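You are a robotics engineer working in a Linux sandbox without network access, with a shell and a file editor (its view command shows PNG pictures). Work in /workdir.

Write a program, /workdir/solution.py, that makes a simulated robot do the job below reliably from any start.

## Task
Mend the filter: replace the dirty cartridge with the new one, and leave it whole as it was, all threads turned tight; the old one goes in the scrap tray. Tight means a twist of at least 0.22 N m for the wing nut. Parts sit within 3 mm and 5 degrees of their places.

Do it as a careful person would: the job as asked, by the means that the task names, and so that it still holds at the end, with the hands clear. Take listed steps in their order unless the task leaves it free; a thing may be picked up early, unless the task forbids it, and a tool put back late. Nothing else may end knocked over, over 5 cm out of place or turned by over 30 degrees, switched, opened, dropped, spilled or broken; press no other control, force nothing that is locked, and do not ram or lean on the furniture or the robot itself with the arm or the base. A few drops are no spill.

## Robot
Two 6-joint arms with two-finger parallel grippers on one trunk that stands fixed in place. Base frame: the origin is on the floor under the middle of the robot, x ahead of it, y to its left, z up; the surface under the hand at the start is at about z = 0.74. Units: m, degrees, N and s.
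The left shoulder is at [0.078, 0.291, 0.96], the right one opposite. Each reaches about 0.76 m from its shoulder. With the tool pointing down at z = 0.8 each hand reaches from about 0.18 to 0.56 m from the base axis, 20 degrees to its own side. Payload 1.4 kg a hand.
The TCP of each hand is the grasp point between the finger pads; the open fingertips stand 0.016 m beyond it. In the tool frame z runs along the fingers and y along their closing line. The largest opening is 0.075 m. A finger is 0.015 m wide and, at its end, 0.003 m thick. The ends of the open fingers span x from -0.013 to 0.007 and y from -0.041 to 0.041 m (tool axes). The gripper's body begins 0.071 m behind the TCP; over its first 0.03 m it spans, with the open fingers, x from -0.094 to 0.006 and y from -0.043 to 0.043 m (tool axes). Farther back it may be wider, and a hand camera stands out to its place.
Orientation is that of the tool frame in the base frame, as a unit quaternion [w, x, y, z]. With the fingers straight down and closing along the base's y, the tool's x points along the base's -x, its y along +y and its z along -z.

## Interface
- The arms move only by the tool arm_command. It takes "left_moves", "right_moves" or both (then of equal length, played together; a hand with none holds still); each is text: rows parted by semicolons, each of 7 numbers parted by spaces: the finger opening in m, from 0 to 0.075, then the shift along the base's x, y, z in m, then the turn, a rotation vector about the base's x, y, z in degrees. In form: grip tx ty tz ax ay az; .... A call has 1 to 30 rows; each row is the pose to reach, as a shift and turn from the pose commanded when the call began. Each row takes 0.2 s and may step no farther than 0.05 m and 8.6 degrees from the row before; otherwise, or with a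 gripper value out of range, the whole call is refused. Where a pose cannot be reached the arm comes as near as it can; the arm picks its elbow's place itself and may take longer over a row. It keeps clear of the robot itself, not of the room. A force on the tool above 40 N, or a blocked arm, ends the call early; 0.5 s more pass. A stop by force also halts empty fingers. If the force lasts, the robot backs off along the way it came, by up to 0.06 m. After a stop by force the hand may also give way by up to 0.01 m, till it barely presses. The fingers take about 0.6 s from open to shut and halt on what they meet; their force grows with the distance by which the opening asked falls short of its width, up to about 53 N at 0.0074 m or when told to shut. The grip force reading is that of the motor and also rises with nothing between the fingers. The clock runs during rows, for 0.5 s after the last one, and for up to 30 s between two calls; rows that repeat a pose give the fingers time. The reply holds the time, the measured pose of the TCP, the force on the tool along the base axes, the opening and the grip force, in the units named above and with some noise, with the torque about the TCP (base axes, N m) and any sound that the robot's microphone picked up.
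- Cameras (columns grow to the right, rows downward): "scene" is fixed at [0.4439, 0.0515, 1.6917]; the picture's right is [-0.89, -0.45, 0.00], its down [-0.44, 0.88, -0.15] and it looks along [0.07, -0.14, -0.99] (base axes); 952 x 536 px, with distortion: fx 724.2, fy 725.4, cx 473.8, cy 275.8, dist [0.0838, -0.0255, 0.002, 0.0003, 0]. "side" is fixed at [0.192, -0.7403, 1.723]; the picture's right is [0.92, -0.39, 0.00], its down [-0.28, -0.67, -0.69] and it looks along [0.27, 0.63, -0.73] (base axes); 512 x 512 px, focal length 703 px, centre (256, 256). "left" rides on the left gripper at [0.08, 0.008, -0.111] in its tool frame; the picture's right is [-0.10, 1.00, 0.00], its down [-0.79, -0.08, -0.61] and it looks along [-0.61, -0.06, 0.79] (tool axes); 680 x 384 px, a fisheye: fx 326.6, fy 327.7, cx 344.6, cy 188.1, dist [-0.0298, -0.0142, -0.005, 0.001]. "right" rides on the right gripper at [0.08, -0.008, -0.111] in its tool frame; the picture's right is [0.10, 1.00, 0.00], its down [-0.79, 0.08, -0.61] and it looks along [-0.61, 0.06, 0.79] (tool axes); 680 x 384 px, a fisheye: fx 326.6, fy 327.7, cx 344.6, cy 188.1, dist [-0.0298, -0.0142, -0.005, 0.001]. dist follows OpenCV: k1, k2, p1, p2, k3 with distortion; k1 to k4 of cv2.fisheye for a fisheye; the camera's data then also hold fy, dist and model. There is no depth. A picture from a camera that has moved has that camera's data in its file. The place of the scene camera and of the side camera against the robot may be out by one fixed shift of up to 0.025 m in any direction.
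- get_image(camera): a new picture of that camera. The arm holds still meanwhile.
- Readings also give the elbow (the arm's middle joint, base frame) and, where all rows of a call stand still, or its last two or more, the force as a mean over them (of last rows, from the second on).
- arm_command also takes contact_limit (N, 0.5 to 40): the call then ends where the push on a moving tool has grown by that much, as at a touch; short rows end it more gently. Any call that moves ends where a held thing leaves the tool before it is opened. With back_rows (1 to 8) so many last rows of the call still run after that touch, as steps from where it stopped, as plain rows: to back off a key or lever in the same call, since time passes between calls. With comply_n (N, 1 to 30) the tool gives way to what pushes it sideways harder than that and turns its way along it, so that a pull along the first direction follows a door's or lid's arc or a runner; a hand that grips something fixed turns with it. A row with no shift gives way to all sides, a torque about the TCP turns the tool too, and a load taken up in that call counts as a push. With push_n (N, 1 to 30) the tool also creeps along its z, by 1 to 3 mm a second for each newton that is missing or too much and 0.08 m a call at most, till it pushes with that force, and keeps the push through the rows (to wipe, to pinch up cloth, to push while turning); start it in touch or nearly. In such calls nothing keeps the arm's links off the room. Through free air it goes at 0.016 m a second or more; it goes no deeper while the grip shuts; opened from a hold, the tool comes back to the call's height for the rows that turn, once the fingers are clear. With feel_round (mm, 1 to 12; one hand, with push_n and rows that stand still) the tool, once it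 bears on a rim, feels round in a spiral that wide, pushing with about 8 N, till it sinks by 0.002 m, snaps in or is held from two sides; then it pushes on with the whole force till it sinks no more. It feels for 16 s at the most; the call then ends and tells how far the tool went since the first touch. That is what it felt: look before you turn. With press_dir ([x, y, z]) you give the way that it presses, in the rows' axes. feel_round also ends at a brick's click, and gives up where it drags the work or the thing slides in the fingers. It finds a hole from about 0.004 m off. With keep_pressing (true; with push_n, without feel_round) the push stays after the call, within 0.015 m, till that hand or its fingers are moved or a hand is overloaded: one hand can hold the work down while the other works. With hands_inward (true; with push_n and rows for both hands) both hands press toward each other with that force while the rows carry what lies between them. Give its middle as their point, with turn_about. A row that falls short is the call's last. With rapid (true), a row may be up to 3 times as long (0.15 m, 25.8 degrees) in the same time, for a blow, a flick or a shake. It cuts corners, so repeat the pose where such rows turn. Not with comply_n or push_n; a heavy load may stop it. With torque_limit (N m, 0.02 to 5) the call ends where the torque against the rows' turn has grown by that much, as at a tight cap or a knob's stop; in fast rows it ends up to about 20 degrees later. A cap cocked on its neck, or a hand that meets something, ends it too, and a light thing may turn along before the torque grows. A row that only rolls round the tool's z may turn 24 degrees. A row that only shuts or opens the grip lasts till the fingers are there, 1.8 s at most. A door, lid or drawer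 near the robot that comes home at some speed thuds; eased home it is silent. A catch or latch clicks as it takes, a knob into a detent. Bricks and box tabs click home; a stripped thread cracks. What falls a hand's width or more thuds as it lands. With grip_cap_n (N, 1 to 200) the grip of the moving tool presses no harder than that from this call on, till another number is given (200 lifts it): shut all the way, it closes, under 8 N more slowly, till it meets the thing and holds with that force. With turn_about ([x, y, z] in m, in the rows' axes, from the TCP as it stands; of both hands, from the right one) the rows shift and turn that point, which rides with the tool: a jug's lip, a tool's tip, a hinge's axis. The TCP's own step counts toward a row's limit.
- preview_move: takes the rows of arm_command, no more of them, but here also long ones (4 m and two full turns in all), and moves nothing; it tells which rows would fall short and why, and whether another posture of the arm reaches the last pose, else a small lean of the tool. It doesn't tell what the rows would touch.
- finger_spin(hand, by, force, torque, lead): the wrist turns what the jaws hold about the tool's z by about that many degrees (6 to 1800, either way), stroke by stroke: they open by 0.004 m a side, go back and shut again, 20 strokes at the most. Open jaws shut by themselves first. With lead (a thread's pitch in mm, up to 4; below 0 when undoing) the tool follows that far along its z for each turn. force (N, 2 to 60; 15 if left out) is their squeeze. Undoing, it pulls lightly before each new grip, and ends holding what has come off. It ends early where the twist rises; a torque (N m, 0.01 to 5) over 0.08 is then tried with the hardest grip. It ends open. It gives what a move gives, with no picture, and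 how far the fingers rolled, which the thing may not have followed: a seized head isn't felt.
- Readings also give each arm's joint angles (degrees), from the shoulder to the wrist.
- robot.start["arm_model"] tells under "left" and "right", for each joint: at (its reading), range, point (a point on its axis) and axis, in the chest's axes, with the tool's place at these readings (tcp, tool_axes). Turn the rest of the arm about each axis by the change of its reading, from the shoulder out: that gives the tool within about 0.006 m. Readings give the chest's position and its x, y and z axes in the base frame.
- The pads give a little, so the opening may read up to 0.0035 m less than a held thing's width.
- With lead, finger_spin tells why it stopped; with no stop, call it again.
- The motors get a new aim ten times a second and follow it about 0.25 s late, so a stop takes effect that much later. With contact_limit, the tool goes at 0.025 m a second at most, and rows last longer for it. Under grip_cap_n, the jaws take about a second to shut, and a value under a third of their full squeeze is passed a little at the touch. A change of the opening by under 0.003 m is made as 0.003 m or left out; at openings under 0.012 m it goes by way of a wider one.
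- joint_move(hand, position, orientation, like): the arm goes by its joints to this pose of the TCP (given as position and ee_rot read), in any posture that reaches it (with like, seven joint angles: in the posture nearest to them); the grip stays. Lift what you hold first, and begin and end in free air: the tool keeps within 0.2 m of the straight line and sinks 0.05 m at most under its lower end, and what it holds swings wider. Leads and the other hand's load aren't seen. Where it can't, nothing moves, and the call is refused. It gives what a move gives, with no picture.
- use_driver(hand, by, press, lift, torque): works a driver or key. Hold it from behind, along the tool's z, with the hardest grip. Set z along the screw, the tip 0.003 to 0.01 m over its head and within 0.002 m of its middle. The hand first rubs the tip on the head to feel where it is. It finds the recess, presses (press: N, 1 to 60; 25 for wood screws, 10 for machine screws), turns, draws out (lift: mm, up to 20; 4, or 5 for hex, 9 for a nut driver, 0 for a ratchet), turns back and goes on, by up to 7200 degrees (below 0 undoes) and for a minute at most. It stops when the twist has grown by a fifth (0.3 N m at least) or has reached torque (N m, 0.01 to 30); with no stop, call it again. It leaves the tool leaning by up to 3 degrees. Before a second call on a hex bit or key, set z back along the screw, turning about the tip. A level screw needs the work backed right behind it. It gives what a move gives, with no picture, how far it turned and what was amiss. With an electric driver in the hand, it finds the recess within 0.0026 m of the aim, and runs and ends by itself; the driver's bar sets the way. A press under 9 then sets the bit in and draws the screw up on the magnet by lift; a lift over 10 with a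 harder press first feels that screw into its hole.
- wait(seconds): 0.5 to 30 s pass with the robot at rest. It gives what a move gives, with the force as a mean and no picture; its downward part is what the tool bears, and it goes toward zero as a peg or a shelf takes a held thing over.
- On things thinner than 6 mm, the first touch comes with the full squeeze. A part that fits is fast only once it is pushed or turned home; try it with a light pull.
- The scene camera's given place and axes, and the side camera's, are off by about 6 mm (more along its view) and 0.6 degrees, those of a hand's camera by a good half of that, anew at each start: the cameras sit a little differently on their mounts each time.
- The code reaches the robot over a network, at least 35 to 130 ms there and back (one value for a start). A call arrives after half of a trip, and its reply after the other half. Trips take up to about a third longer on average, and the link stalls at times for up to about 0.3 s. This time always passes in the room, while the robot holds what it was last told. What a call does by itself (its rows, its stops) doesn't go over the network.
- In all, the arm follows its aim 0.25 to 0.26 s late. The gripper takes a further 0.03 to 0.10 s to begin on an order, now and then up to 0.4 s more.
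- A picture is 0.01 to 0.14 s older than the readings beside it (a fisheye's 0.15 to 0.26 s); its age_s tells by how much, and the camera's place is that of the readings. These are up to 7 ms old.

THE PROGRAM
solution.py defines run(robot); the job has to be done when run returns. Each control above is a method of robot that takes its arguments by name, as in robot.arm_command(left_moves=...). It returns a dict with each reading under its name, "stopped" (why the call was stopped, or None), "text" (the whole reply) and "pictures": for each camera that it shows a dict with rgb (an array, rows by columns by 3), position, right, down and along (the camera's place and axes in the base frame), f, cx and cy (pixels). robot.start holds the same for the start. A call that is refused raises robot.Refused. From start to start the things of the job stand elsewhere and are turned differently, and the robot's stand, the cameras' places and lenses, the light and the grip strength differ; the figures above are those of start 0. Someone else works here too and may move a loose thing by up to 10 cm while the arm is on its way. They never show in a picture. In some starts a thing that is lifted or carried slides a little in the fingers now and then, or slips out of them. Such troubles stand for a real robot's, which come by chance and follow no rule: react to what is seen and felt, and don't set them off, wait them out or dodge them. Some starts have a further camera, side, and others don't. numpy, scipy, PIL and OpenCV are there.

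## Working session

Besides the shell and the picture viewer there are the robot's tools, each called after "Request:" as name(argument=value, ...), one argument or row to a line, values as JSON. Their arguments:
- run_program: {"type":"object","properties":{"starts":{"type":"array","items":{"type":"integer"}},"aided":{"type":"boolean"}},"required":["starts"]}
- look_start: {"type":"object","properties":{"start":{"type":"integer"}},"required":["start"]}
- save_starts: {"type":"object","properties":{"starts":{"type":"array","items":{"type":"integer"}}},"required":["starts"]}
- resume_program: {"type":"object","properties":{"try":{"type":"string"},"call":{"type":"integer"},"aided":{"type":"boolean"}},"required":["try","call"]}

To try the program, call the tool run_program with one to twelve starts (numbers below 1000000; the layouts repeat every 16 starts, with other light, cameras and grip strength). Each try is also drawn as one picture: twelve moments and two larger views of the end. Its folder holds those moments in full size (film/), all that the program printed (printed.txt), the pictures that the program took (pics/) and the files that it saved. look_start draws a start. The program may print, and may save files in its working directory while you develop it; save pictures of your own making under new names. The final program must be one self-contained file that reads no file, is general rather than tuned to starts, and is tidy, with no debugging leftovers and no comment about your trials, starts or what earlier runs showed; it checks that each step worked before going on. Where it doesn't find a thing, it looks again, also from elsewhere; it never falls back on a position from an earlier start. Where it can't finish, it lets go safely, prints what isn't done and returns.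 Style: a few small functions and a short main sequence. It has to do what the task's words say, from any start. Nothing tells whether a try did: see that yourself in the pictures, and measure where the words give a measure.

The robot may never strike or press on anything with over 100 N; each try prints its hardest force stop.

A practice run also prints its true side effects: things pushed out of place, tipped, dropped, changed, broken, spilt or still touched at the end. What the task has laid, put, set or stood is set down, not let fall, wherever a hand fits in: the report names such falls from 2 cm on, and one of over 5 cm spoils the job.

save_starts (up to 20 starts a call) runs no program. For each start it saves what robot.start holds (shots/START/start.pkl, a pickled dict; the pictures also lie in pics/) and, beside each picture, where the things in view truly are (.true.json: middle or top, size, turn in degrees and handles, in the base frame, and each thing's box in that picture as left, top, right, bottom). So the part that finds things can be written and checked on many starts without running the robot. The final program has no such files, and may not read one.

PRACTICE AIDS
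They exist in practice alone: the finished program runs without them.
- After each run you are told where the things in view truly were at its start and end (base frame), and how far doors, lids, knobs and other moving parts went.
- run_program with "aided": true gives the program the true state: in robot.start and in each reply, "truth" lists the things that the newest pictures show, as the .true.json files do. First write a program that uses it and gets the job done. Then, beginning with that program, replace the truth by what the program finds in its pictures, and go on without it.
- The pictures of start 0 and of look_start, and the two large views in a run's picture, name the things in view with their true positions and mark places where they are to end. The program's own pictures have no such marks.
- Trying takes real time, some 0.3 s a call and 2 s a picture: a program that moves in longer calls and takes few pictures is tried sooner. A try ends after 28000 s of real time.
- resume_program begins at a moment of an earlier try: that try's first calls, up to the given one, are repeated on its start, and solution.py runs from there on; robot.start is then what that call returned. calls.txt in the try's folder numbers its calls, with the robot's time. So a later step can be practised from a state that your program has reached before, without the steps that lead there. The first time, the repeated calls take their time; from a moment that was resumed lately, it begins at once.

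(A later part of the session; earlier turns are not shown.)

Request:
run_program(
  starts=[200,201,202,203,204,205,206,207,208,209,210,211],
)

```text
start 200: the program ran to its end; ended at 1461 s after 1019 calls; force stops 0; side effects: none; picture: runs/041_start200/film.png
truly, at the start (base frame, m): new cartridge middle [0.53, 0.274, 0.762], turned -89.0 degrees; finned filter cover middle [0.5, 0.05, 0.81], turned -90.0 degrees; wing nut middle [0.5, 0.05, 0.861], turned -90.0 degrees; scrap top [0.55, -0.18, 0.744], turned -90.0 degrees; front sprocket middle [0.28, 0.17, 0.748], turned -78.0 degrees; smallest silver gear middle [0.34, 0.29, 0.749], turned -94.0 degrees; scrap tray middle [0.55, -0.18, 0.756], turned -90.0 degrees
truly, at the end (base frame, m): new cartridge middle [0.5, 0.05, 0.792], turned -115.0 degrees; finned filter cover middle [0.5, 0.05, 0.81], turned -92.0 degrees; wing nut middle [0.5, 0.05, 0.861], turned -91.0 degrees; dirty cartridge middle [0.554, -0.177, 0.766], turned -114.0 degrees; scrap top [0.55, -0.18, 0.744], turned -90.0 degrees; smallest silver gear middle [0.34, 0.29, 0.749], turned -94.0 degrees; front sprocket middle [0.28, 0.17, 0.748], turned -78.0 degrees; scrap tray middle [0.55, -0.18, 0.756], turned -90.0 degrees

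start 201: the program ran to its end; ended at 1632 s after 1087 calls; force stops 0; side effects: none; picture: runs/041_start201/film.png
truly, at the start (base frame, m): new cartridge middle [0.554, 0.199, 0.762], turned -117.0 degrees; finned filter cover middle [0.5, 0.05, 0.81], turned -90.0 degrees; wing nut middle [0.5, 0.05, 0.861], turned -90.0 degrees; scrap top [0.55, -0.18, 0.744], turned -90.0 degrees; front sprocket middle [0.28, 0.17, 0.748], turned -78.0 degrees; smallest silver gear middle [0.34, 0.29, 0.749], turned -94.0 degrees; scrap tray middle [0.55, -0.18, 0.756], turned -90.0 degrees
truly, at the end (base frame, m): new cartridge middle [0.5, 0.049, 0.792], turned -135.0 degrees; finned filter cover middle [0.5, 0.05, 0.81], turned -115.0 degrees; wing nut middle [0.5, 0.05, 0.861], turned -93.0 degrees; dirty cartridge middle [0.552, -0.178, 0.766], turned -115.0 degrees; scrap top [0.55, -0.18, 0.744], turned -90.0 degrees; smallest silver gear middle [0.34, 0.29, 0.749], turned -94.0 degrees; front sprocket middle [0.28, 0.17, 0.748], turned -78.0 degrees; scrap tray middle [0.55, -0.18, 0.756], turned -90.0 degrees
Trying again: the cover is not in the fingers.
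Trying again: the spring is not in the fingers.

start 202: the program ran to its end; ended at 1696 s after 1157 calls; force stops 0; side effects: none; picture: runs/041_start202/film.png
truly, at the start (base frame, m): new cartridge middle [0.521, 0.294, 0.762], turned -125.0 degrees; finned filter cover middle [0.5, 0.05, 0.81], turned -90.0 degrees; wing nut middle [0.5, 0.05, 0.861], turned -90.0 degrees; scrap top [0.55, -0.18, 0.744], turned -90.0 degrees; front sprocket middle [0.28, 0.17, 0.748], turned -78.0 degrees; smallest silver gear middle [0.34, 0.29, 0.749], turned -94.0 degrees; scrap tray middle [0.55, -0.18, 0.756], turned -90.0 degrees
truly, at the end (base frame, m): new cartridge middle [0.5, 0.05, 0.792], turned -152.0 degrees; finned filter cover middle [0.5, 0.05, 0.81], turned -80.0 degrees; wing nut middle [0.5, 0.05, 0.861], turned 90.0 degrees; dirty cartridge middle [0.55, -0.178, 0.766], turned -113.0 degrees; scrap top [0.55, -0.18, 0.744], turned -90.0 degrees; smallest silver gear middle [0.34, 0.29, 0.749], turned -94.0 degrees; front sprocket middle [0.28, 0.17, 0.748], turned -78.0 degrees; scrap tray middle [0.55, -0.18, 0.756], turned -90.0 degrees
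Trying again: the left hand fell short.
Trying again: the left hand fell short.

start 203: the program ran to its end; ended at 1651 s after 1102 calls; force stops 0; side effects: none; picture: runs/041_start203/film.png
truly, at the start (base frame, m): new cartridge middle [0.564, 0.205, 0.762], turned -88.0 degrees; finned filter cover middle [0.5, 0.05, 0.81], turned -90.0 degrees; wing nut middle [0.5, 0.05, 0.861], turned -90.0 degrees; scrap top [0.55, -0.18, 0.744], turned -90.0 degrees; front sprocket middle [0.28, 0.17, 0.748], turned -78.0 degrees; smallest silver gear middle [0.34, 0.29, 0.749], turned -94.0 degrees; scrap tray middle [0.55, -0.18, 0.756], turned -90.0 degrees
truly, at the end (base frame, m): new cartridge middle [0.5, 0.05, 0.792], turned -139.0 degrees; finned filter cover middle [0.5, 0.05, 0.81], turned 25.0 degrees; wing nut middle [0.5, 0.05, 0.861], turned -90.0 degrees; dirty cartridge middle [0.55, -0.178, 0.766], turned -111.0 degrees; scrap top [0.55, -0.18, 0.744], turned -90.0 degrees; smallest silver gear middle [0.34, 0.29, 0.749], turned -94.0 degrees; front sprocket middle [0.28, 0.17, 0.748], turned -78.0 degrees; scrap tray middle [0.55, -0.18, 0.756], turned -90.0 degrees
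Trying again: the cover is not in the fingers.
Trying again: stopped in row 4 (left hand): the held thing left the tool; the commanded pose is now the measured one.

start 204: the program ran to its end; ended at 1512 s after 1034 calls; force stops 0; side effects: none; picture: runs/041_start204/film.png
truly, at the start (base frame, m): new cartridge middle [0.507, 0.231, 0.762], turned -53.0 degrees; finned filter cover middle [0.5, 0.05, 0.81], turned -90.0 degrees; wing nut middle [0.5, 0.05, 0.861], turned -90.0 degrees; scrap top [0.55, -0.18, 0.744], turned -90.0 degrees; front sprocket middle [0.28, 0.17, 0.748], turned -78.0 degrees; smallest silver gear middle [0.34, 0.29, 0.749], turned -94.0 degrees; scrap tray middle [0.55, -0.18, 0.756], turned -90.0 degrees
truly, at the end (base frame, m): new cartridge middle [0.5, 0.05, 0.792], turned -74.0 degrees; finned filter cover middle [0.5, 0.05, 0.81], turned -93.0 degrees; wing nut middle [0.5, 0.05, 0.861], turned -92.0 degrees; dirty cartridge middle [0.556, -0.178, 0.766], turned -115.0 degrees; scrap top [0.55, -0.18, 0.744], turned -90.0 degrees; smallest silver gear middle [0.34, 0.29, 0.749], turned -94.0 degrees; front sprocket middle [0.28, 0.17, 0.748], turned -78.0 degrees; scrap tray middle [0.55, -0.18, 0.756], turned -90.0 degrees

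start 205: the program ran to its end; ended at 1555 s after 1041 calls; force stops 0; side effects: none; picture: runs/041_start205/film.png
truly, at the start (base frame, m): new cartridge middle [0.492, 0.25, 0.762], turned -61.0 degrees; finned filter cover middle [0.5, 0.05, 0.81], turned -90.0 degrees; wing nut middle [0.5, 0.05, 0.861], turned -90.0 degrees; scrap top [0.55, -0.18, 0.744], turned -90.0 degrees; scrap tray middle [0.55, -0.18, 0.756], turned -90.0 degrees; front sprocket middle [0.28, 0.17, 0.748], turned -78.0 degrees; smallest silver gear middle [0.34, 0.29, 0.749], turned -94.0 degrees
truly, at the end (base frame, m): new cartridge middle [0.5, 0.05, 0.792], turned -84.0 degrees; finned filter cover middle [0.5, 0.05, 0.81], turned -91.0 degrees; wing nut middle [0.5, 0.05, 0.861], turned -92.0 degrees; dirty cartridge middle [0.551, -0.178, 0.766], turned -114.0 degrees; scrap top [0.55, -0.18, 0.744], turned -90.0 degrees; smallest silver gear middle [0.34, 0.29, 0.749], turned -94.0 degrees; front sprocket middle [0.28, 0.17, 0.748], turned -78.0 degrees; scrap tray middle [0.55, -0.18, 0.756], turned -90.0 degrees

start 206: the program ran to its end; ended at 1561 s after 1015 calls; force stops 0; side effects: none; picture: runs/041_start206/film.png
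truly, at the start (base frame, m): new cartridge middle [0.525, 0.199, 0.762], turned -98.0 degrees; finned filter cover middle [0.5, 0.05, 0.81], turned -90.0 degrees; wing nut middle [0.5, 0.05, 0.861], turned -90.0 degrees; scrap top [0.55, -0.18, 0.744], turned -90.0 degrees; front sprocket middle [0.28, 0.17, 0.748], turned -78.0 degrees; smallest silver gear middle [0.34, 0.29, 0.749], turned -94.0 degrees; scrap tray middle [0.55, -0.18, 0.756], turned -90.0 degrees
truly, at the end (base frame, m): new cartridge middle [0.5, 0.05, 0.792], turned -111.0 degrees; finned filter cover middle [0.5, 0.05, 0.81], turned -90.0 degrees; wing nut middle [0.5, 0.05, 0.861], turned -90.0 degrees; dirty cartridge middle [0.554, -0.177, 0.766], turned -114.0 degrees; scrap top [0.55, -0.18, 0.744], turned -90.0 degrees; front sprocket middle [0.28, 0.17, 0.748], turned -78.0 degrees; scrap tray middle [0.55, -0.18, 0.756], turned -90.0 degrees

start 207: the program ran to its end; ended at 1614 s after 1100 calls; force stops 0; side effects: none; picture: runs/041_start207/film.png
truly, at the start (base frame, m): new cartridge middle [0.448, 0.283, 0.762], turned -55.0 degrees; finned filter cover middle [0.5, 0.05, 0.81], turned -90.0 degrees; wing nut middle [0.5, 0.05, 0.861], turned -90.0 degrees; scrap top [0.55, -0.18, 0.744], turned -90.0 degrees; scrap tray middle [0.55, -0.18, 0.756], turned -90.0 degrees; front sprocket middle [0.28, 0.17, 0.748], turned -78.0 degrees; smallest silver gear middle [0.34, 0.29, 0.749], turned -94.0 degrees
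truly, at the end (base frame, m): new cartridge middle [0.5, 0.05, 0.792], turned -63.0 degrees; finned filter cover middle [0.5, 0.05, 0.81], turned -92.0 degrees; wing nut middle [0.5, 0.05, 0.861], turned -92.0 degrees; dirty cartridge middle [0.555, -0.178, 0.766], turned -113.0 degrees; scrap top [0.55, -0.18, 0.744], turned -90.0 degrees; smallest silver gear middle [0.34, 0.29, 0.749], turned -94.0 degrees; front sprocket middle [0.28, 0.17, 0.748], turned -78.0 degrees; scrap tray middle [0.55, -0.18, 0.756], turned -90.0 degrees

start 208: the program ran to its end; ended at 1586 s after 1108 calls; force stops 0; side effects: none; picture: runs/041_start208/film.png
truly, at the start (base frame, m): new cartridge middle [0.562, 0.168, 0.762], turned -121.0 degrees; finned filter cover middle [0.5, 0.05, 0.81], turned -90.0 degrees; wing nut middle [0.5, 0.05, 0.861], turned -90.0 degrees; scrap top [0.55, -0.18, 0.744], turned -90.0 degrees; scrap tray middle [0.55, -0.18, 0.756], turned -90.0 degrees; front sprocket middle [0.28, 0.17, 0.748], turned -78.0 degrees; smallest silver gear middle [0.34, 0.29, 0.749], turned -94.0 degrees
truly, at the end (base frame, m): new cartridge middle [0.5, 0.05, 0.792], turned -166.0 degrees; finned filter cover middle [0.5, 0.05, 0.81], turned -54.0 degrees; wing nut middle [0.5, 0.05, 0.861], turned -93.0 degrees; dirty cartridge middle [0.55, -0.178, 0.766], turned -111.0 degrees; scrap top [0.55, -0.18, 0.744], turned -90.0 degrees; smallest silver gear middle [0.34, 0.29, 0.749], turned -94.0 degrees; front sprocket middle [0.28, 0.17, 0.748], turned -78.0 degrees; scrap tray middle [0.55, -0.18, 0.756], turned -90.0 degrees
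Trying again: the spring is not in the fingers.
Trying again: stopped in row 4 (left hand): the held thing left the tool; the commanded pose is now the measured one.

start 209: the program ran to its end; ended at 1455 s after 1012 calls; force stops 0; side effects: none; picture: runs/041_start209/film.png
truly, at the start (base frame, m): new cartridge middle [0.54, 0.221, 0.762], turned -79.0 degrees; finned filter cover middle [0.5, 0.05, 0.81], turned -90.0 degrees; wing nut middle [0.5, 0.05, 0.861], turned -90.0 degrees; scrap top [0.55, -0.18, 0.744], turned -90.0 degrees; scrap tray middle [0.55, -0.18, 0.756], turned -90.0 degrees; front sprocket middle [0.28, 0.17, 0.748], turned -78.0 degrees; smallest silver gear middle [0.34, 0.29, 0.749], turned -94.0 degrees
truly, at the end (base frame, m): new cartridge middle [0.5, 0.05, 0.792], turned -100.0 degrees; finned filter cover middle [0.5, 0.05, 0.81], turned -91.0 degrees; wing nut middle [0.5, 0.05, 0.861], turned -93.0 degrees; dirty cartridge middle [0.553, -0.177, 0.766], turned -113.0 degrees; scrap top [0.55, -0.18, 0.744], turned -90.0 degrees; smallest silver gear middle [0.34, 0.29, 0.749], turned -94.0 degrees; front sprocket middle [0.28, 0.17, 0.748], turned -78.0 degrees; scrap tray middle [0.55, -0.18, 0.756], turned -90.0 degrees

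start 210: the program ran to its end; ended at 1586 s after 1017 calls; force stops 0; side effects: none; picture: runs/041_start210/film.png
truly, at the start (base frame, m): new cartridge middle [0.437, 0.225, 0.762], turned -118.0 degrees; finned filter cover middle [0.5, 0.05, 0.81], turned -90.0 degrees; wing nut middle [0.5, 0.05, 0.861], turned -90.0 degrees; scrap top [0.55, -0.18, 0.744], turned -90.0 degrees; front sprocket middle [0.28, 0.17, 0.748], turned -78.0 degrees; smallest silver gear middle [0.34, 0.29, 0.749], turned -94.0 degrees; scrap tray middle [0.55, -0.18, 0.756], turned -90.0 degrees
truly, at the end (base frame, m): new cartridge middle [0.5, 0.05, 0.792], turned -136.0 degrees; finned filter cover middle [0.5, 0.051, 0.81], turned -91.0 degrees; wing nut middle [0.5, 0.05, 0.861], turned -90.0 degrees; dirty cartridge middle [0.552, -0.177, 0.766], turned -113.0 degrees; scrap top [0.55, -0.18, 0.744], turned -90.0 degrees; smallest silver gear middle [0.34, 0.29, 0.749], turned -94.0 degrees; front sprocket middle [0.28, 0.17, 0.748], turned -78.0 degrees; scrap tray middle [0.55, -0.18, 0.756], turned -90.0 degrees

start 211: the program ran to its end; ended at 1535 s after 1064 calls; force stops 0; side effects: none; picture: runs/041_start211/film.png
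truly, at the start (base frame, m): new cartridge middle [0.408, 0.222, 0.762], turned -56.0 degrees; finned filter cover middle [0.5, 0.1, 0.81], turned -90.0 degrees; wing nut middle [0.5, 0.1, 0.861], turned -90.0 degrees; scrap top [0.55, -0.13, 0.744], turned -90.0 degrees; front sprocket middle [0.28, 0.22, 0.748], turned -78.0 degrees; smallest silver gear middle [0.34, 0.34, 0.749], turned -94.0 degrees; scrap tray middle [0.55, -0.13, 0.756], turned -90.0 degrees
truly, at the end (base frame, m): new cartridge middle [0.5, 0.1, 0.792], turned -68.0 degrees; finned filter cover middle [0.5, 0.1, 0.81], turned -92.0 degrees; wing nut middle [0.5, 0.1, 0.861], turned -91.0 degrees; dirty cartridge middle [0.554, -0.126, 0.766], turned -113.0 degrees; scrap top [0.55, -0.13, 0.744], turned -90.0 degrees; smallest silver gear middle [0.34, 0.34, 0.749], turned -94.0 degrees; front sprocket middle [0.28, 0.22, 0.748], turned -78.0 degrees; scrap tray middle [0.55, -0.13, 0.756], turned -90.0 degrees
```

```bash
cd /workdir/runs; cat /tmp/springs.py; python3 /tmp/springs.py 041; grep -c . 041_start*/printed.txt
```

```text
import glob,sys,cv2,numpy as np,json
tiles=[]
num=lambda f:int(f.split('/')[-1].split('_')[0])
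for d in sorted(glob.glob(sys.argv[1]+'_start*')):
    last=max(map(num,glob.glob(d+'/pics/*_right.png')))
    fs=[f for f in sorted(glob.glob(d+'/pics/*_left.png'),key=num) if num(f)>last]
    def red(f):
        im=cv2.imread(f).astype(int)[20:260,250:440]; b,g,r=im[...,0],im[...,1],im[...,2]
        return ((r-g>35)&(abs(g-b)<18)).sum()
    held=min(i for i,f in enumerate(fs) if red(f)>14000)      # the cover, last seen in the fingers
    while red(fs[held-1])>14000: held-=1
    pos=[np.array(json.load(open(f[:-4]+'.json'))['position']) for f in fs]
    best=fs[held-3]
    im=cv2.imread(best)[0:260,215:475]; im=cv2.resize(im,(390,390),interpolation=cv2.INTER_CUBIC)
    cv2.putText(im,d[-3:]+' '+str(num(best)),(5,20),0,0.7,(0,255,255),2); tiles.append(im)
while len(tiles)%4: tiles.append(tiles[0]*0)
cv2.imwrite('/tmp/springs3.png',np.vstack([np.hstack(tiles[i:i+4]) for i in range(0,len(tiles),4)]))
041_start200/printed.txt:0
041_start201/printed.txt:2
041_start202/printed.txt:2
041_start203/printed.txt:2
041_start204/printed.txt:0
041_start205/printed.txt:0
041_start206/printed.txt:0
041_start207/printed.txt:0
041_start208/printed.txt:2
041_start209/printed.txt:0
041_start210/printed.txt:0
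041_start211/printed.txt:0
```

View /workdir/runs/041_start203/film.png

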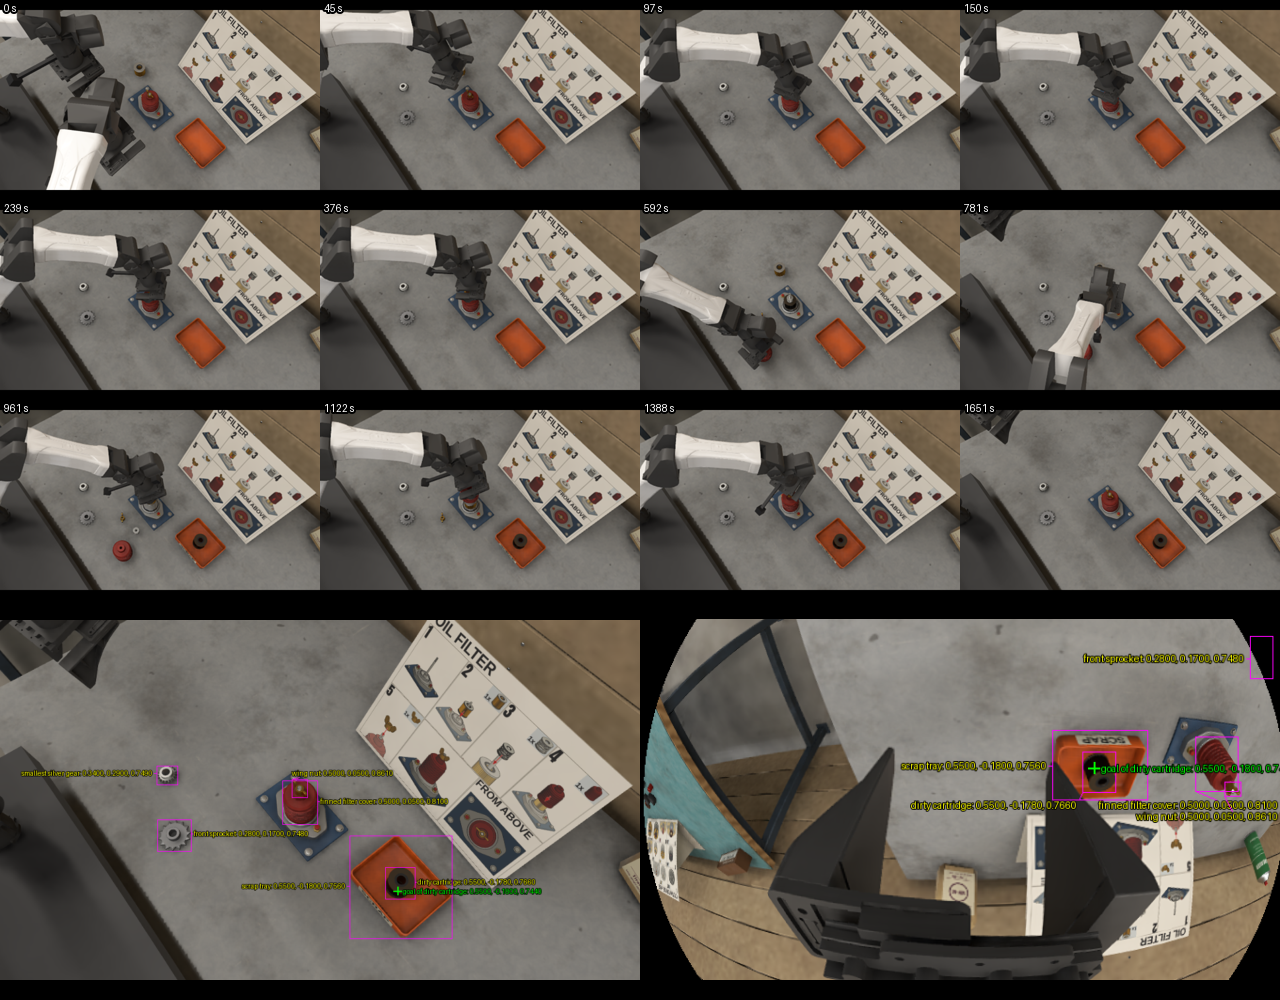

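View /tmp/springs3.png

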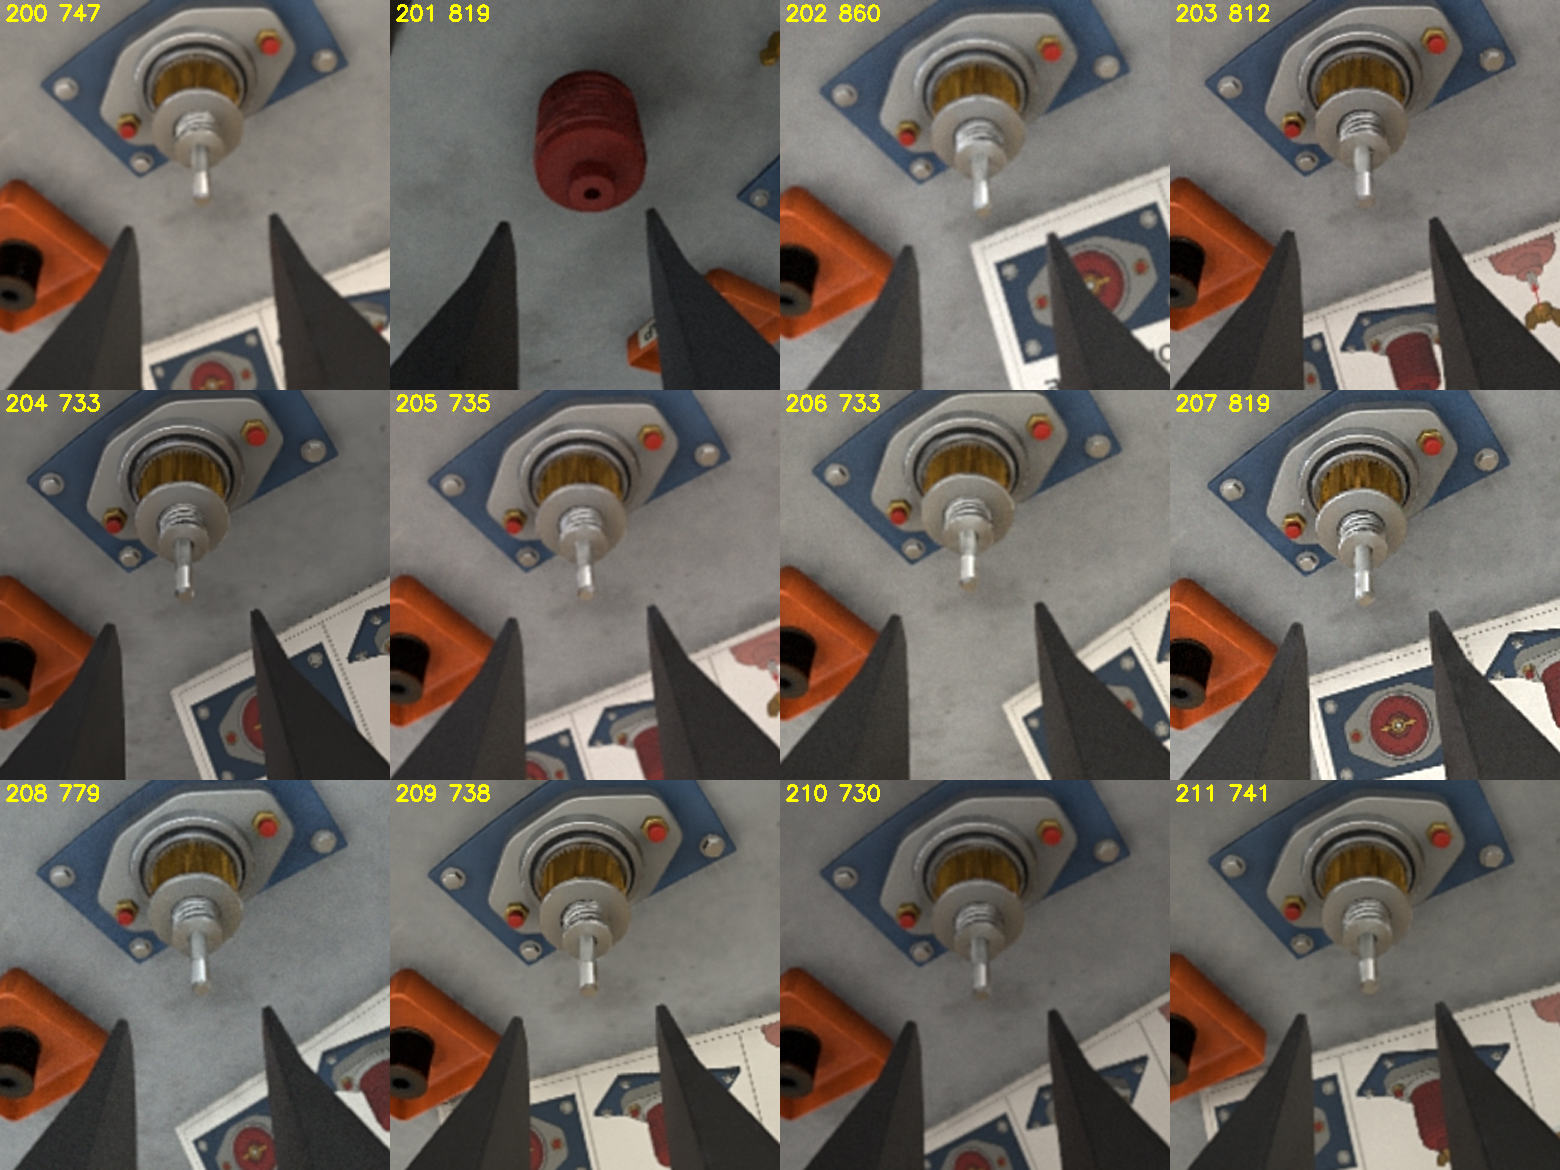

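```bash
cd /workdir/runs; cat /tmp/sheet.py; ls 041_start201/pics | grep png | tail -75 | tr '\n' ' '; echo; head -5 041_start202/calls.txt | cut -c1-300; grep -n -i "reach\|short" 041_start202/calls.txt | cut -c1-300 | head -20; ls 041_start202
```

```text
import glob,cv2,sys,numpy as np
num=lambda f:int(f.split('/')[-1].split('_')[0])
fs=[f for f in sorted(glob.glob(f'/workdir/runs/{sys.argv[1]}/pics/*.png'),key=num) if int(sys.argv[2])<=num(f)<=int(sys.argv[3])]
t=[]
for f in fs:
    im=cv2.resize(cv2.imread(f),(340,192)); cv2.putText(im,f.split('/')[-1][:-4],(5,20),0,0.6,(0,255,255),2); t.append(im)
while len(t)%4: t.append(t[0]*0)
cv2.imwrite('/tmp/slip.png',np.vstack([np.hstack(t[i:i+4]) for i in range(0,len(t),4)]))
1140_left.png 1146_left.png 119_left.png 135_left.png 152_left.png 167_left.png 181_left.png 199_left.png 213_left.png 231_left.png 238_left.png 249_left.png 258_left.png 261_left.png 264_left.png 271_left.png 288_left.png 298_left.png 302_left.png 306_left.png 343_left.png 348_left.png 392_left.png 399_left.png 419_left.png 431_left.png 434_left.png 439_left.png 469_left.png 476_left.png 484_left.png 489_left.png 505_left.png 511_left.png 529_left.png 538_left.png 544_right.png 547_right.png 552_right.png 603_right.png 610_right.png 629_right.png 640_right.png 643_right.png 648_left.png 653_left.png 673_left.png 680_left.png 706_left.png 725_left.png 735_left.png 738_left.png 743_left.png 760_left.png 766_left.png 779_left.png 782_left.png 807_left.png 816_left.png 819_left.png 825_left.png 849_left.png 856_left.png 873_left.png 899_left.png 911_left.png 914_left.png 919_left.png 936_left.png 942_left.png 958_left.png 966_left.png 968_left.png 977_left.png 992_left.png 
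1 2.7 s arm_command
2 3.7 s arm_command
3 6.8 s arm_command
4 7.8 s arm_command
5 7.9 s get_image
calls.txt
film
film.png
pics
printed.txt
solution.py
```

```bash
cd /workdir/runs; python3 /tmp/sheet.py 041_start201 730 920; cp /tmp/slip.png /tmp/s201.png; python3 /tmp/sheet.py 041_start202 420 760; cp /tmp/slip.png /tmp/s202.png
```

```text
(no output)
```

View /tmp/s201.png

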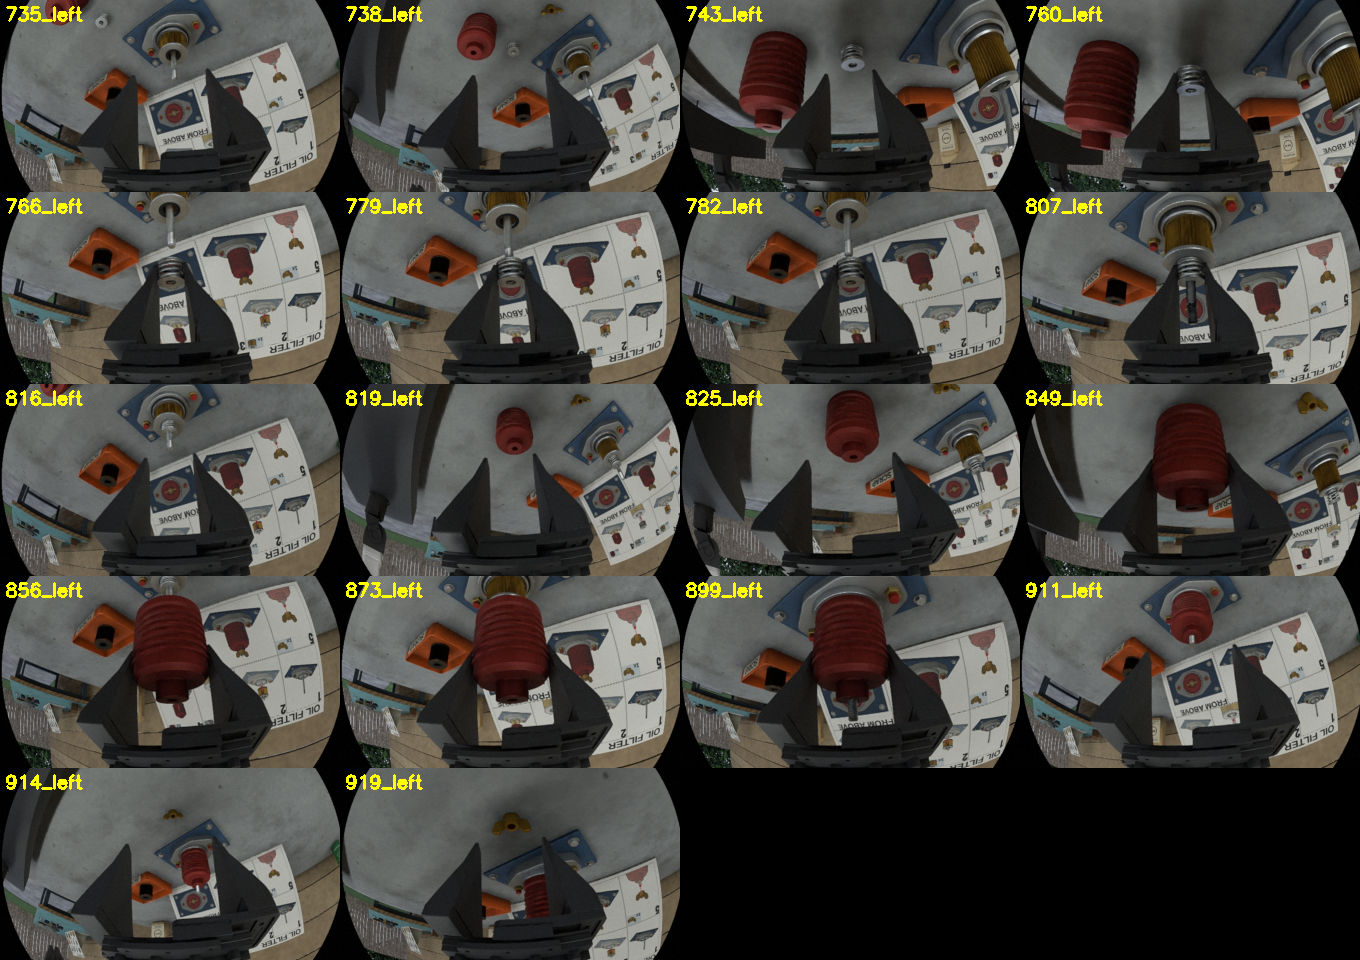

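View /tmp/s202.png

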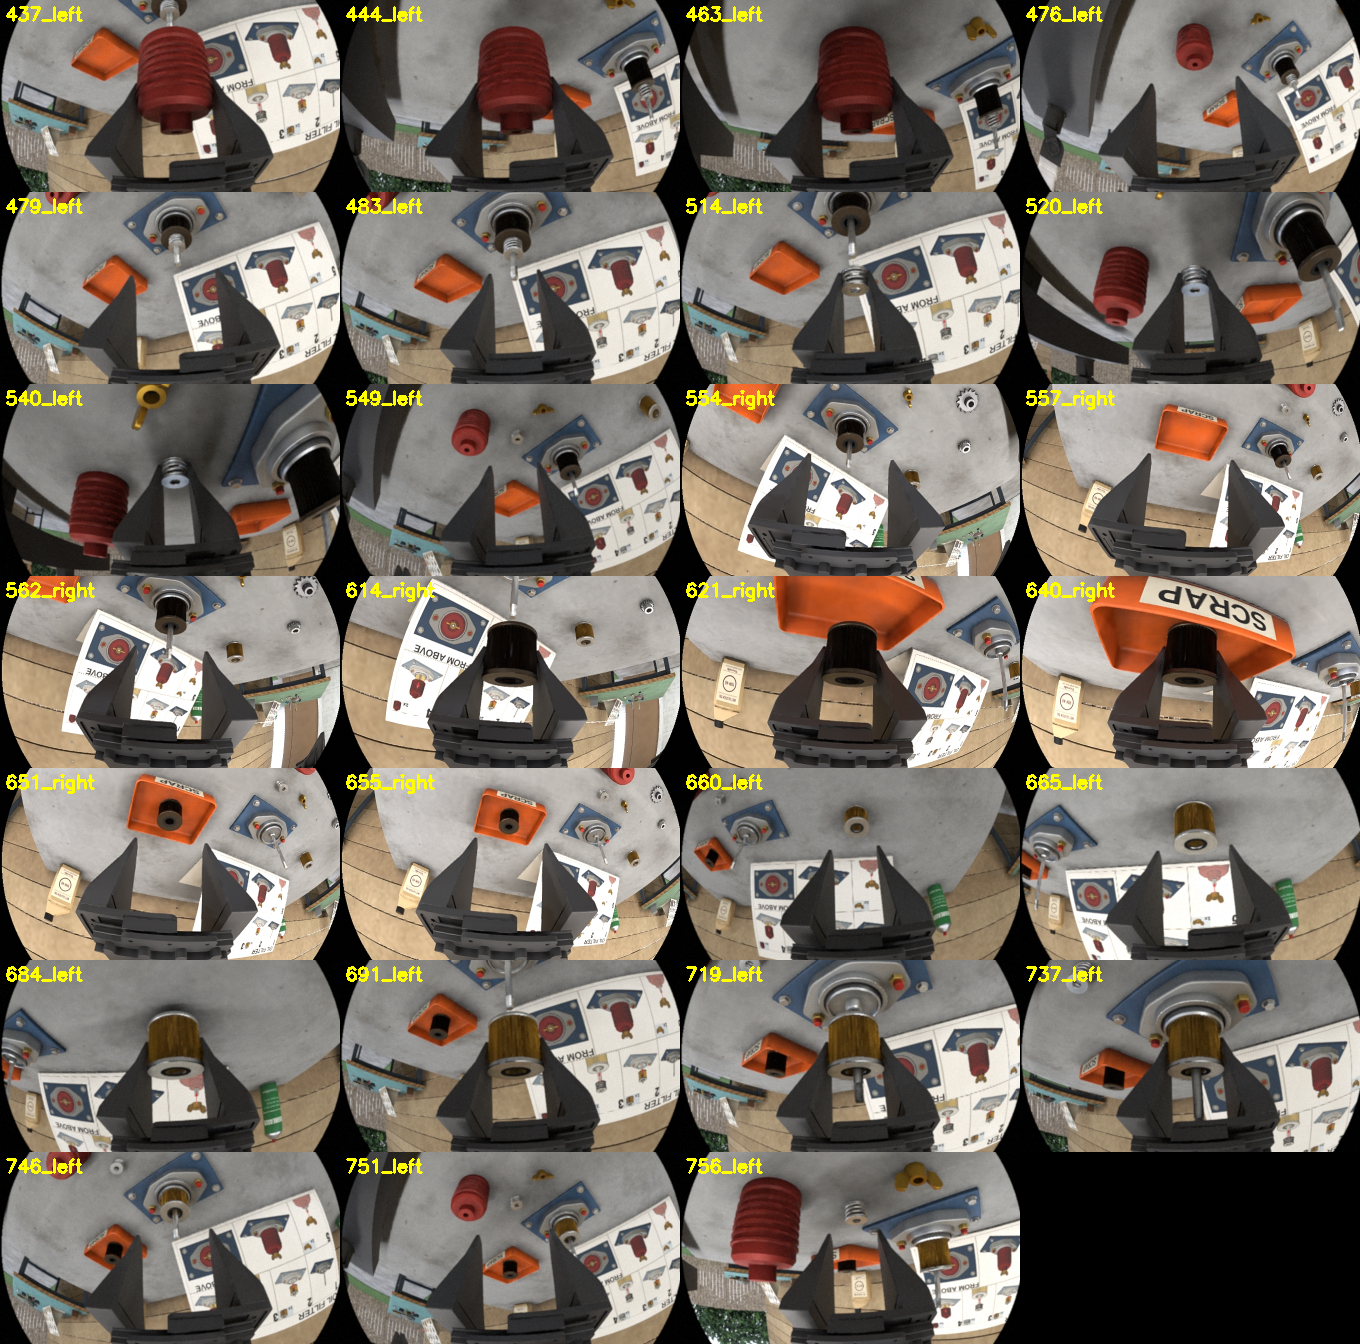

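```bash
cd /workdir/runs; python3 /tmp/sheet.py 041_start202 750 990; sed -n 752,850p 041_start202/calls.txt | tr '\n' ';'; for s in 201 203 208; do echo; echo $s; ls 041_start$s/pics | grep png | sort -n | sed 's/.png//' | tr '\n' ' '; done
```

```text
752 1062.2 s arm_command;753 1062.4 s get_image;754 1063.9 s arm_command;755 1064.9 s arm_command;756 1065.9 s arm_command;757 1066.9 s arm_command;758 1067.9 s arm_command;759 1068.9 s arm_command;760 1069.9 s arm_command;761 1070.9 s arm_command;762 1071.0 s get_image;763 1072.6 s arm_command;764 1073.7 s arm_command;765 1074.7 s arm_command;766 1075.7 s arm_command;767 1075.8 s get_image;768 1077.4 s arm_command;769 1078.4 s arm_command;770 1079.4 s arm_command;771 1080.5 s arm_command;772 1081.5 s arm_command;773 1082.5 s arm_command;774 1083.5 s arm_command;775 1084.5 s arm_command;776 1085.5 s arm_command;777 1086.5 s arm_command;778 1087.5 s arm_command;779 1088.5 s arm_command;780 1089.5 s arm_command;781 1090.5 s arm_command;782 1091.5 s arm_command;783 1092.5 s arm_command;784 1093.5 s arm_command;785 1094.5 s arm_command;786 1095.6 s arm_command;787 1096.6 s arm_command;788 1097.6 s arm_command;789 1098.6 s arm_command;790 1099.6 s arm_command;791 1100.6 s arm_command;792 1100.7 s get_image;793 1102.3 s arm_command;794 1103.5 s arm_command;795 1104.5 s arm_command;796 1105.5 s arm_command;797 1106.5 s arm_command;798 1107.7 s arm_command;799 1109.3 s arm_command;800 1110.3 s arm_command;801 1110.4 s get_image;802 1113.5 s arm_command;803 1114.6 s arm_command;804 1114.8 s get_image;805 1116.4 s preview_move;806 1117.6 s arm_command;807 1119.0 s arm_command;808 1120.4 s arm_command;809 1120.5 s get_image;810 1123.3 s arm_command;811 1124.3 s arm_command;812 1125.3 s arm_command;813 1126.3 s arm_command;814 1127.3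 s arm_command;815 1128.4 s arm_command;816 1129.4 s arm_command;817 1130.4 s arm_command;818 1131.4 s arm_command;819 1132.4 s arm_command;820 1133.4 s arm_command;821 1134.4 s arm_command;822 1135.4 s arm_command;823 1136.4 s arm_command;824 1137.4 s arm_command;825 1138.4 s arm_command;826 1139.4 s arm_command;827 1140.4 s arm_command;828 1141.4 s arm_command;829 1142.4 s arm_command;830 1143.4 s arm_command;831 1144.8 s arm_command;832 1145.8 s arm_command;833 1146.8 s arm_command;834 1146.9 s get_image;835 1148.9 s arm_command;836 1150.0 s arm_command;837 1152.0 s arm_command;838 1153.6 s arm_command;839 1155.2 s arm_command;840 1156.2 s arm_command;841 1156.3 s get_image;842 1157.9 s arm_command;843 1158.9 s arm_command;844 1159.9 s arm_command;845 1160.9 s arm_command;846 1161.9 s arm_command;847 1162.9 s arm_command;848 1163.9 s arm_command;849 1164.9 s arm_command;850 1165.9 s arm_command;
201
000_left 000_right 000_scene 000_side 005_scene 008_right 011_right 014_right 018_right 021_right 028_left 030_left 034_left 037_left 041_left 044_left 049_left 053_left 062_left 071_left 087_left 103_left 119_left 135_left 152_left 167_left 181_left 199_left 213_left 231_left 238_left 249_left 258_left 261_left 264_left 271_left 288_left 298_left 302_left 306_left 343_left 348_left 392_left 399_left 419_left 431_left 434_left 439_left 469_left 476_left 484_left 489_left 505_left 511_left 529_left 538_left 544_right 547_right 552_right 603_right 610_right 629_right 640_right 643_right 648_left 653_left 673_left 680_left 706_left 725_left 735_left 738_left 743_left 760_left 766_left 779_left 782_left 807_left 816_left 819_left 825_left 849_left 856_left 873_left 899_left 911_left 914_left 919_left 936_left 942_left 958_left 966_left 968_left 977_left 992_left 1005_left 1018_left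 1032_left 1046_left 1061_left 1075_left 1088_left 1101_left 1113_left 1125_left 1131_left 1140_left 1146_left 
203
000_left 000_right 000_scene 000_side 006_scene 011_right 014_right 018_right 022_right 025_right 032_left 034_left 038_left 041_left 045_left 048_left 052_left 056_left 065_left 074_left 090_left 106_left 122_left 138_left 153_left 171_left 185_left 200_left 216_left 233_left 241_left 251_left 259_left 262_left 265_left 272_left 291_left 300_left 303_left 307_left 349_left 356_left 365_left 370_left 395_left 398_left 415_left 427_left 430_left 435_left 465_left 472_left 491_left 501_left 506_right 509_right 514_right 565_right 573_right 593_right 603_right 606_right 611_left 617_left 624_left 645_left 651_left 657_left 678_left 685_left 712_left 730_left 740_left 744_left 749_left 767_left 773_left 802_left 812_left 815_left 820_left 844_left 852_left 871_left 897_left 909_left 912_left 917_left 935_left 941_left 959_left 967_left 969_left 979_left 994_left 1009_left 1024_left 1040_left 1054_left 1068_left 1082_left 1097_left 1110_left 1127_left 1140_left 1148_left 1155_left 1161_left 
208
000_left 000_right 000_scene 000_side 007_scene 012_right 014_right 018_right 021_right 025_right 032_left 035_left 039_left 043_left 046_left 050_left 055_left 059_left 069_left 080_left 095_left 112_left 127_left 143_left 159_left 173_left 190_left 205_left 221_left 234_left 242_left 254_left 262_left 265_left 268_left 275_left 295_left 304_left 308_left 312_left 354_left 362_left 385_left 398_left 402_left 406_left 436_left 441_left 473_left 480_left 498_left 507_left 513_right 516_right 521_right 571_right 579_right 598_right 608_right 611_right 616_left 622_left 641_left 648_left 675_left 694_left 704_left 708_left 714_left 731_left 737_left 770_left 779_left 782_left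 787_left 813_left 820_left 825_left 849_left 857_left 876_left 896_left 899_left 915_left 928_left 931_left 936_left 952_left 958_left 977_left 985_left 987_left 996_left 1010_left 1024_left 1039_left 1053_left 1066_left 1080_left 1092_left 1105_left 1119_left 1133_left 1148_left 1154_left 1161_left 1168_left 
```

View /tmp/slip.png

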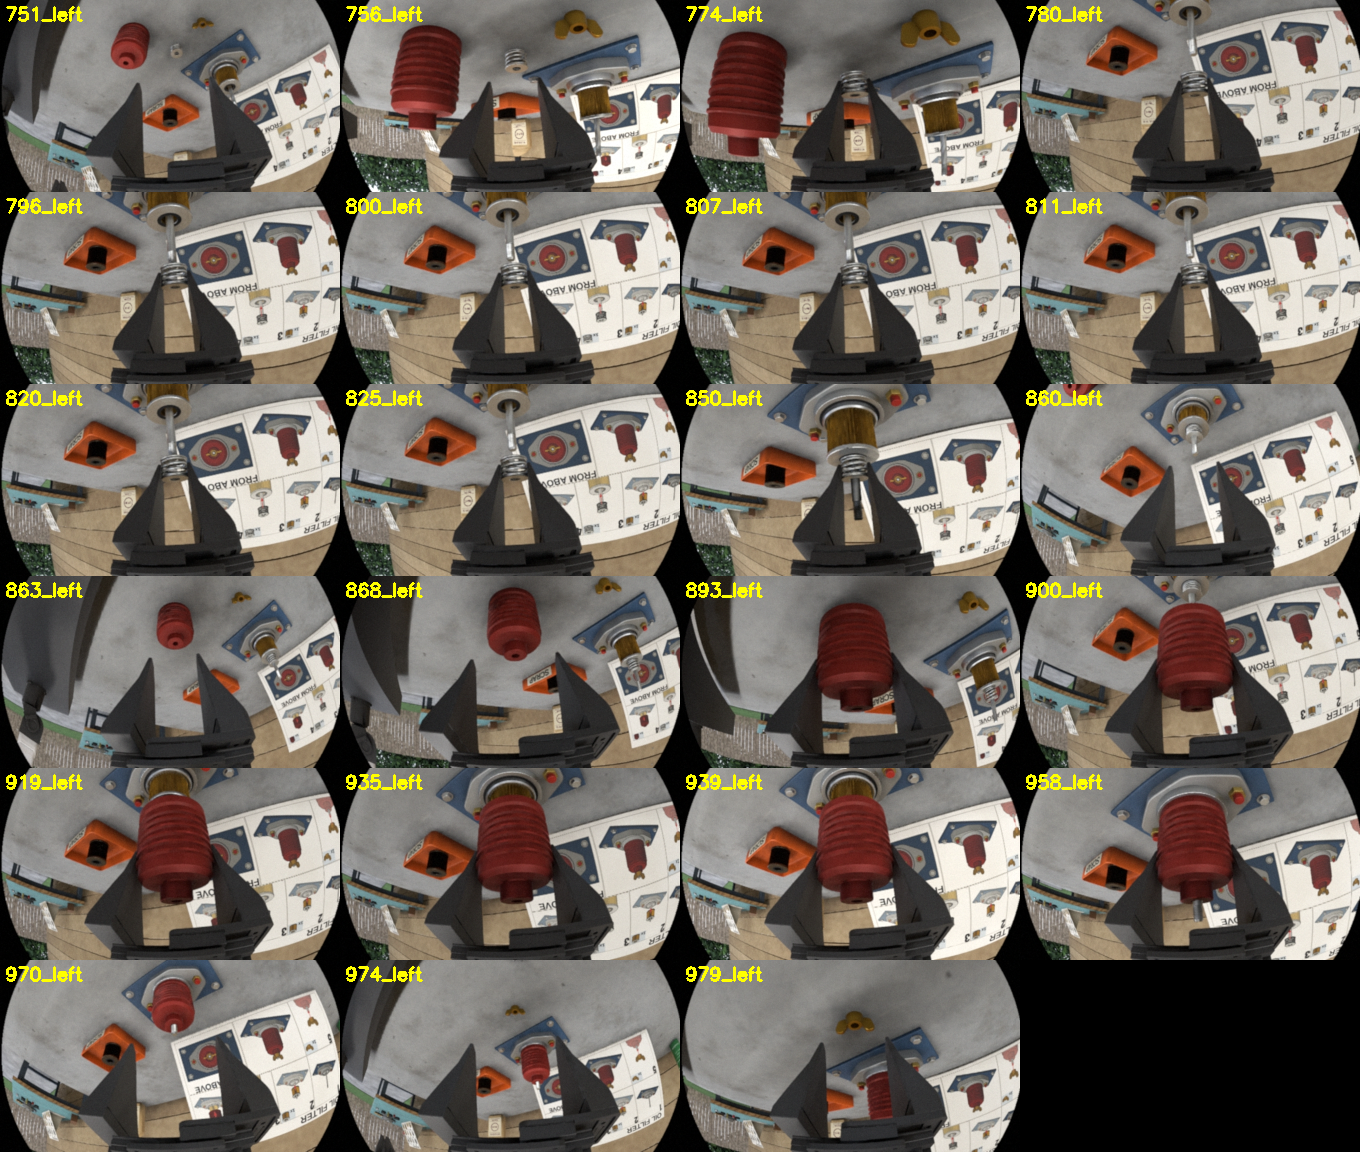

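```bash
cd /workdir/runs; python3 /tmp/sheet.py 041_start202 970 1240; cp /tmp/slip.png /tmp/a.png; python3 /tmp/sheet.py 041_start202 40 440; cp /tmp/slip.png /tmp/b.png
```

```text
(no output)
```

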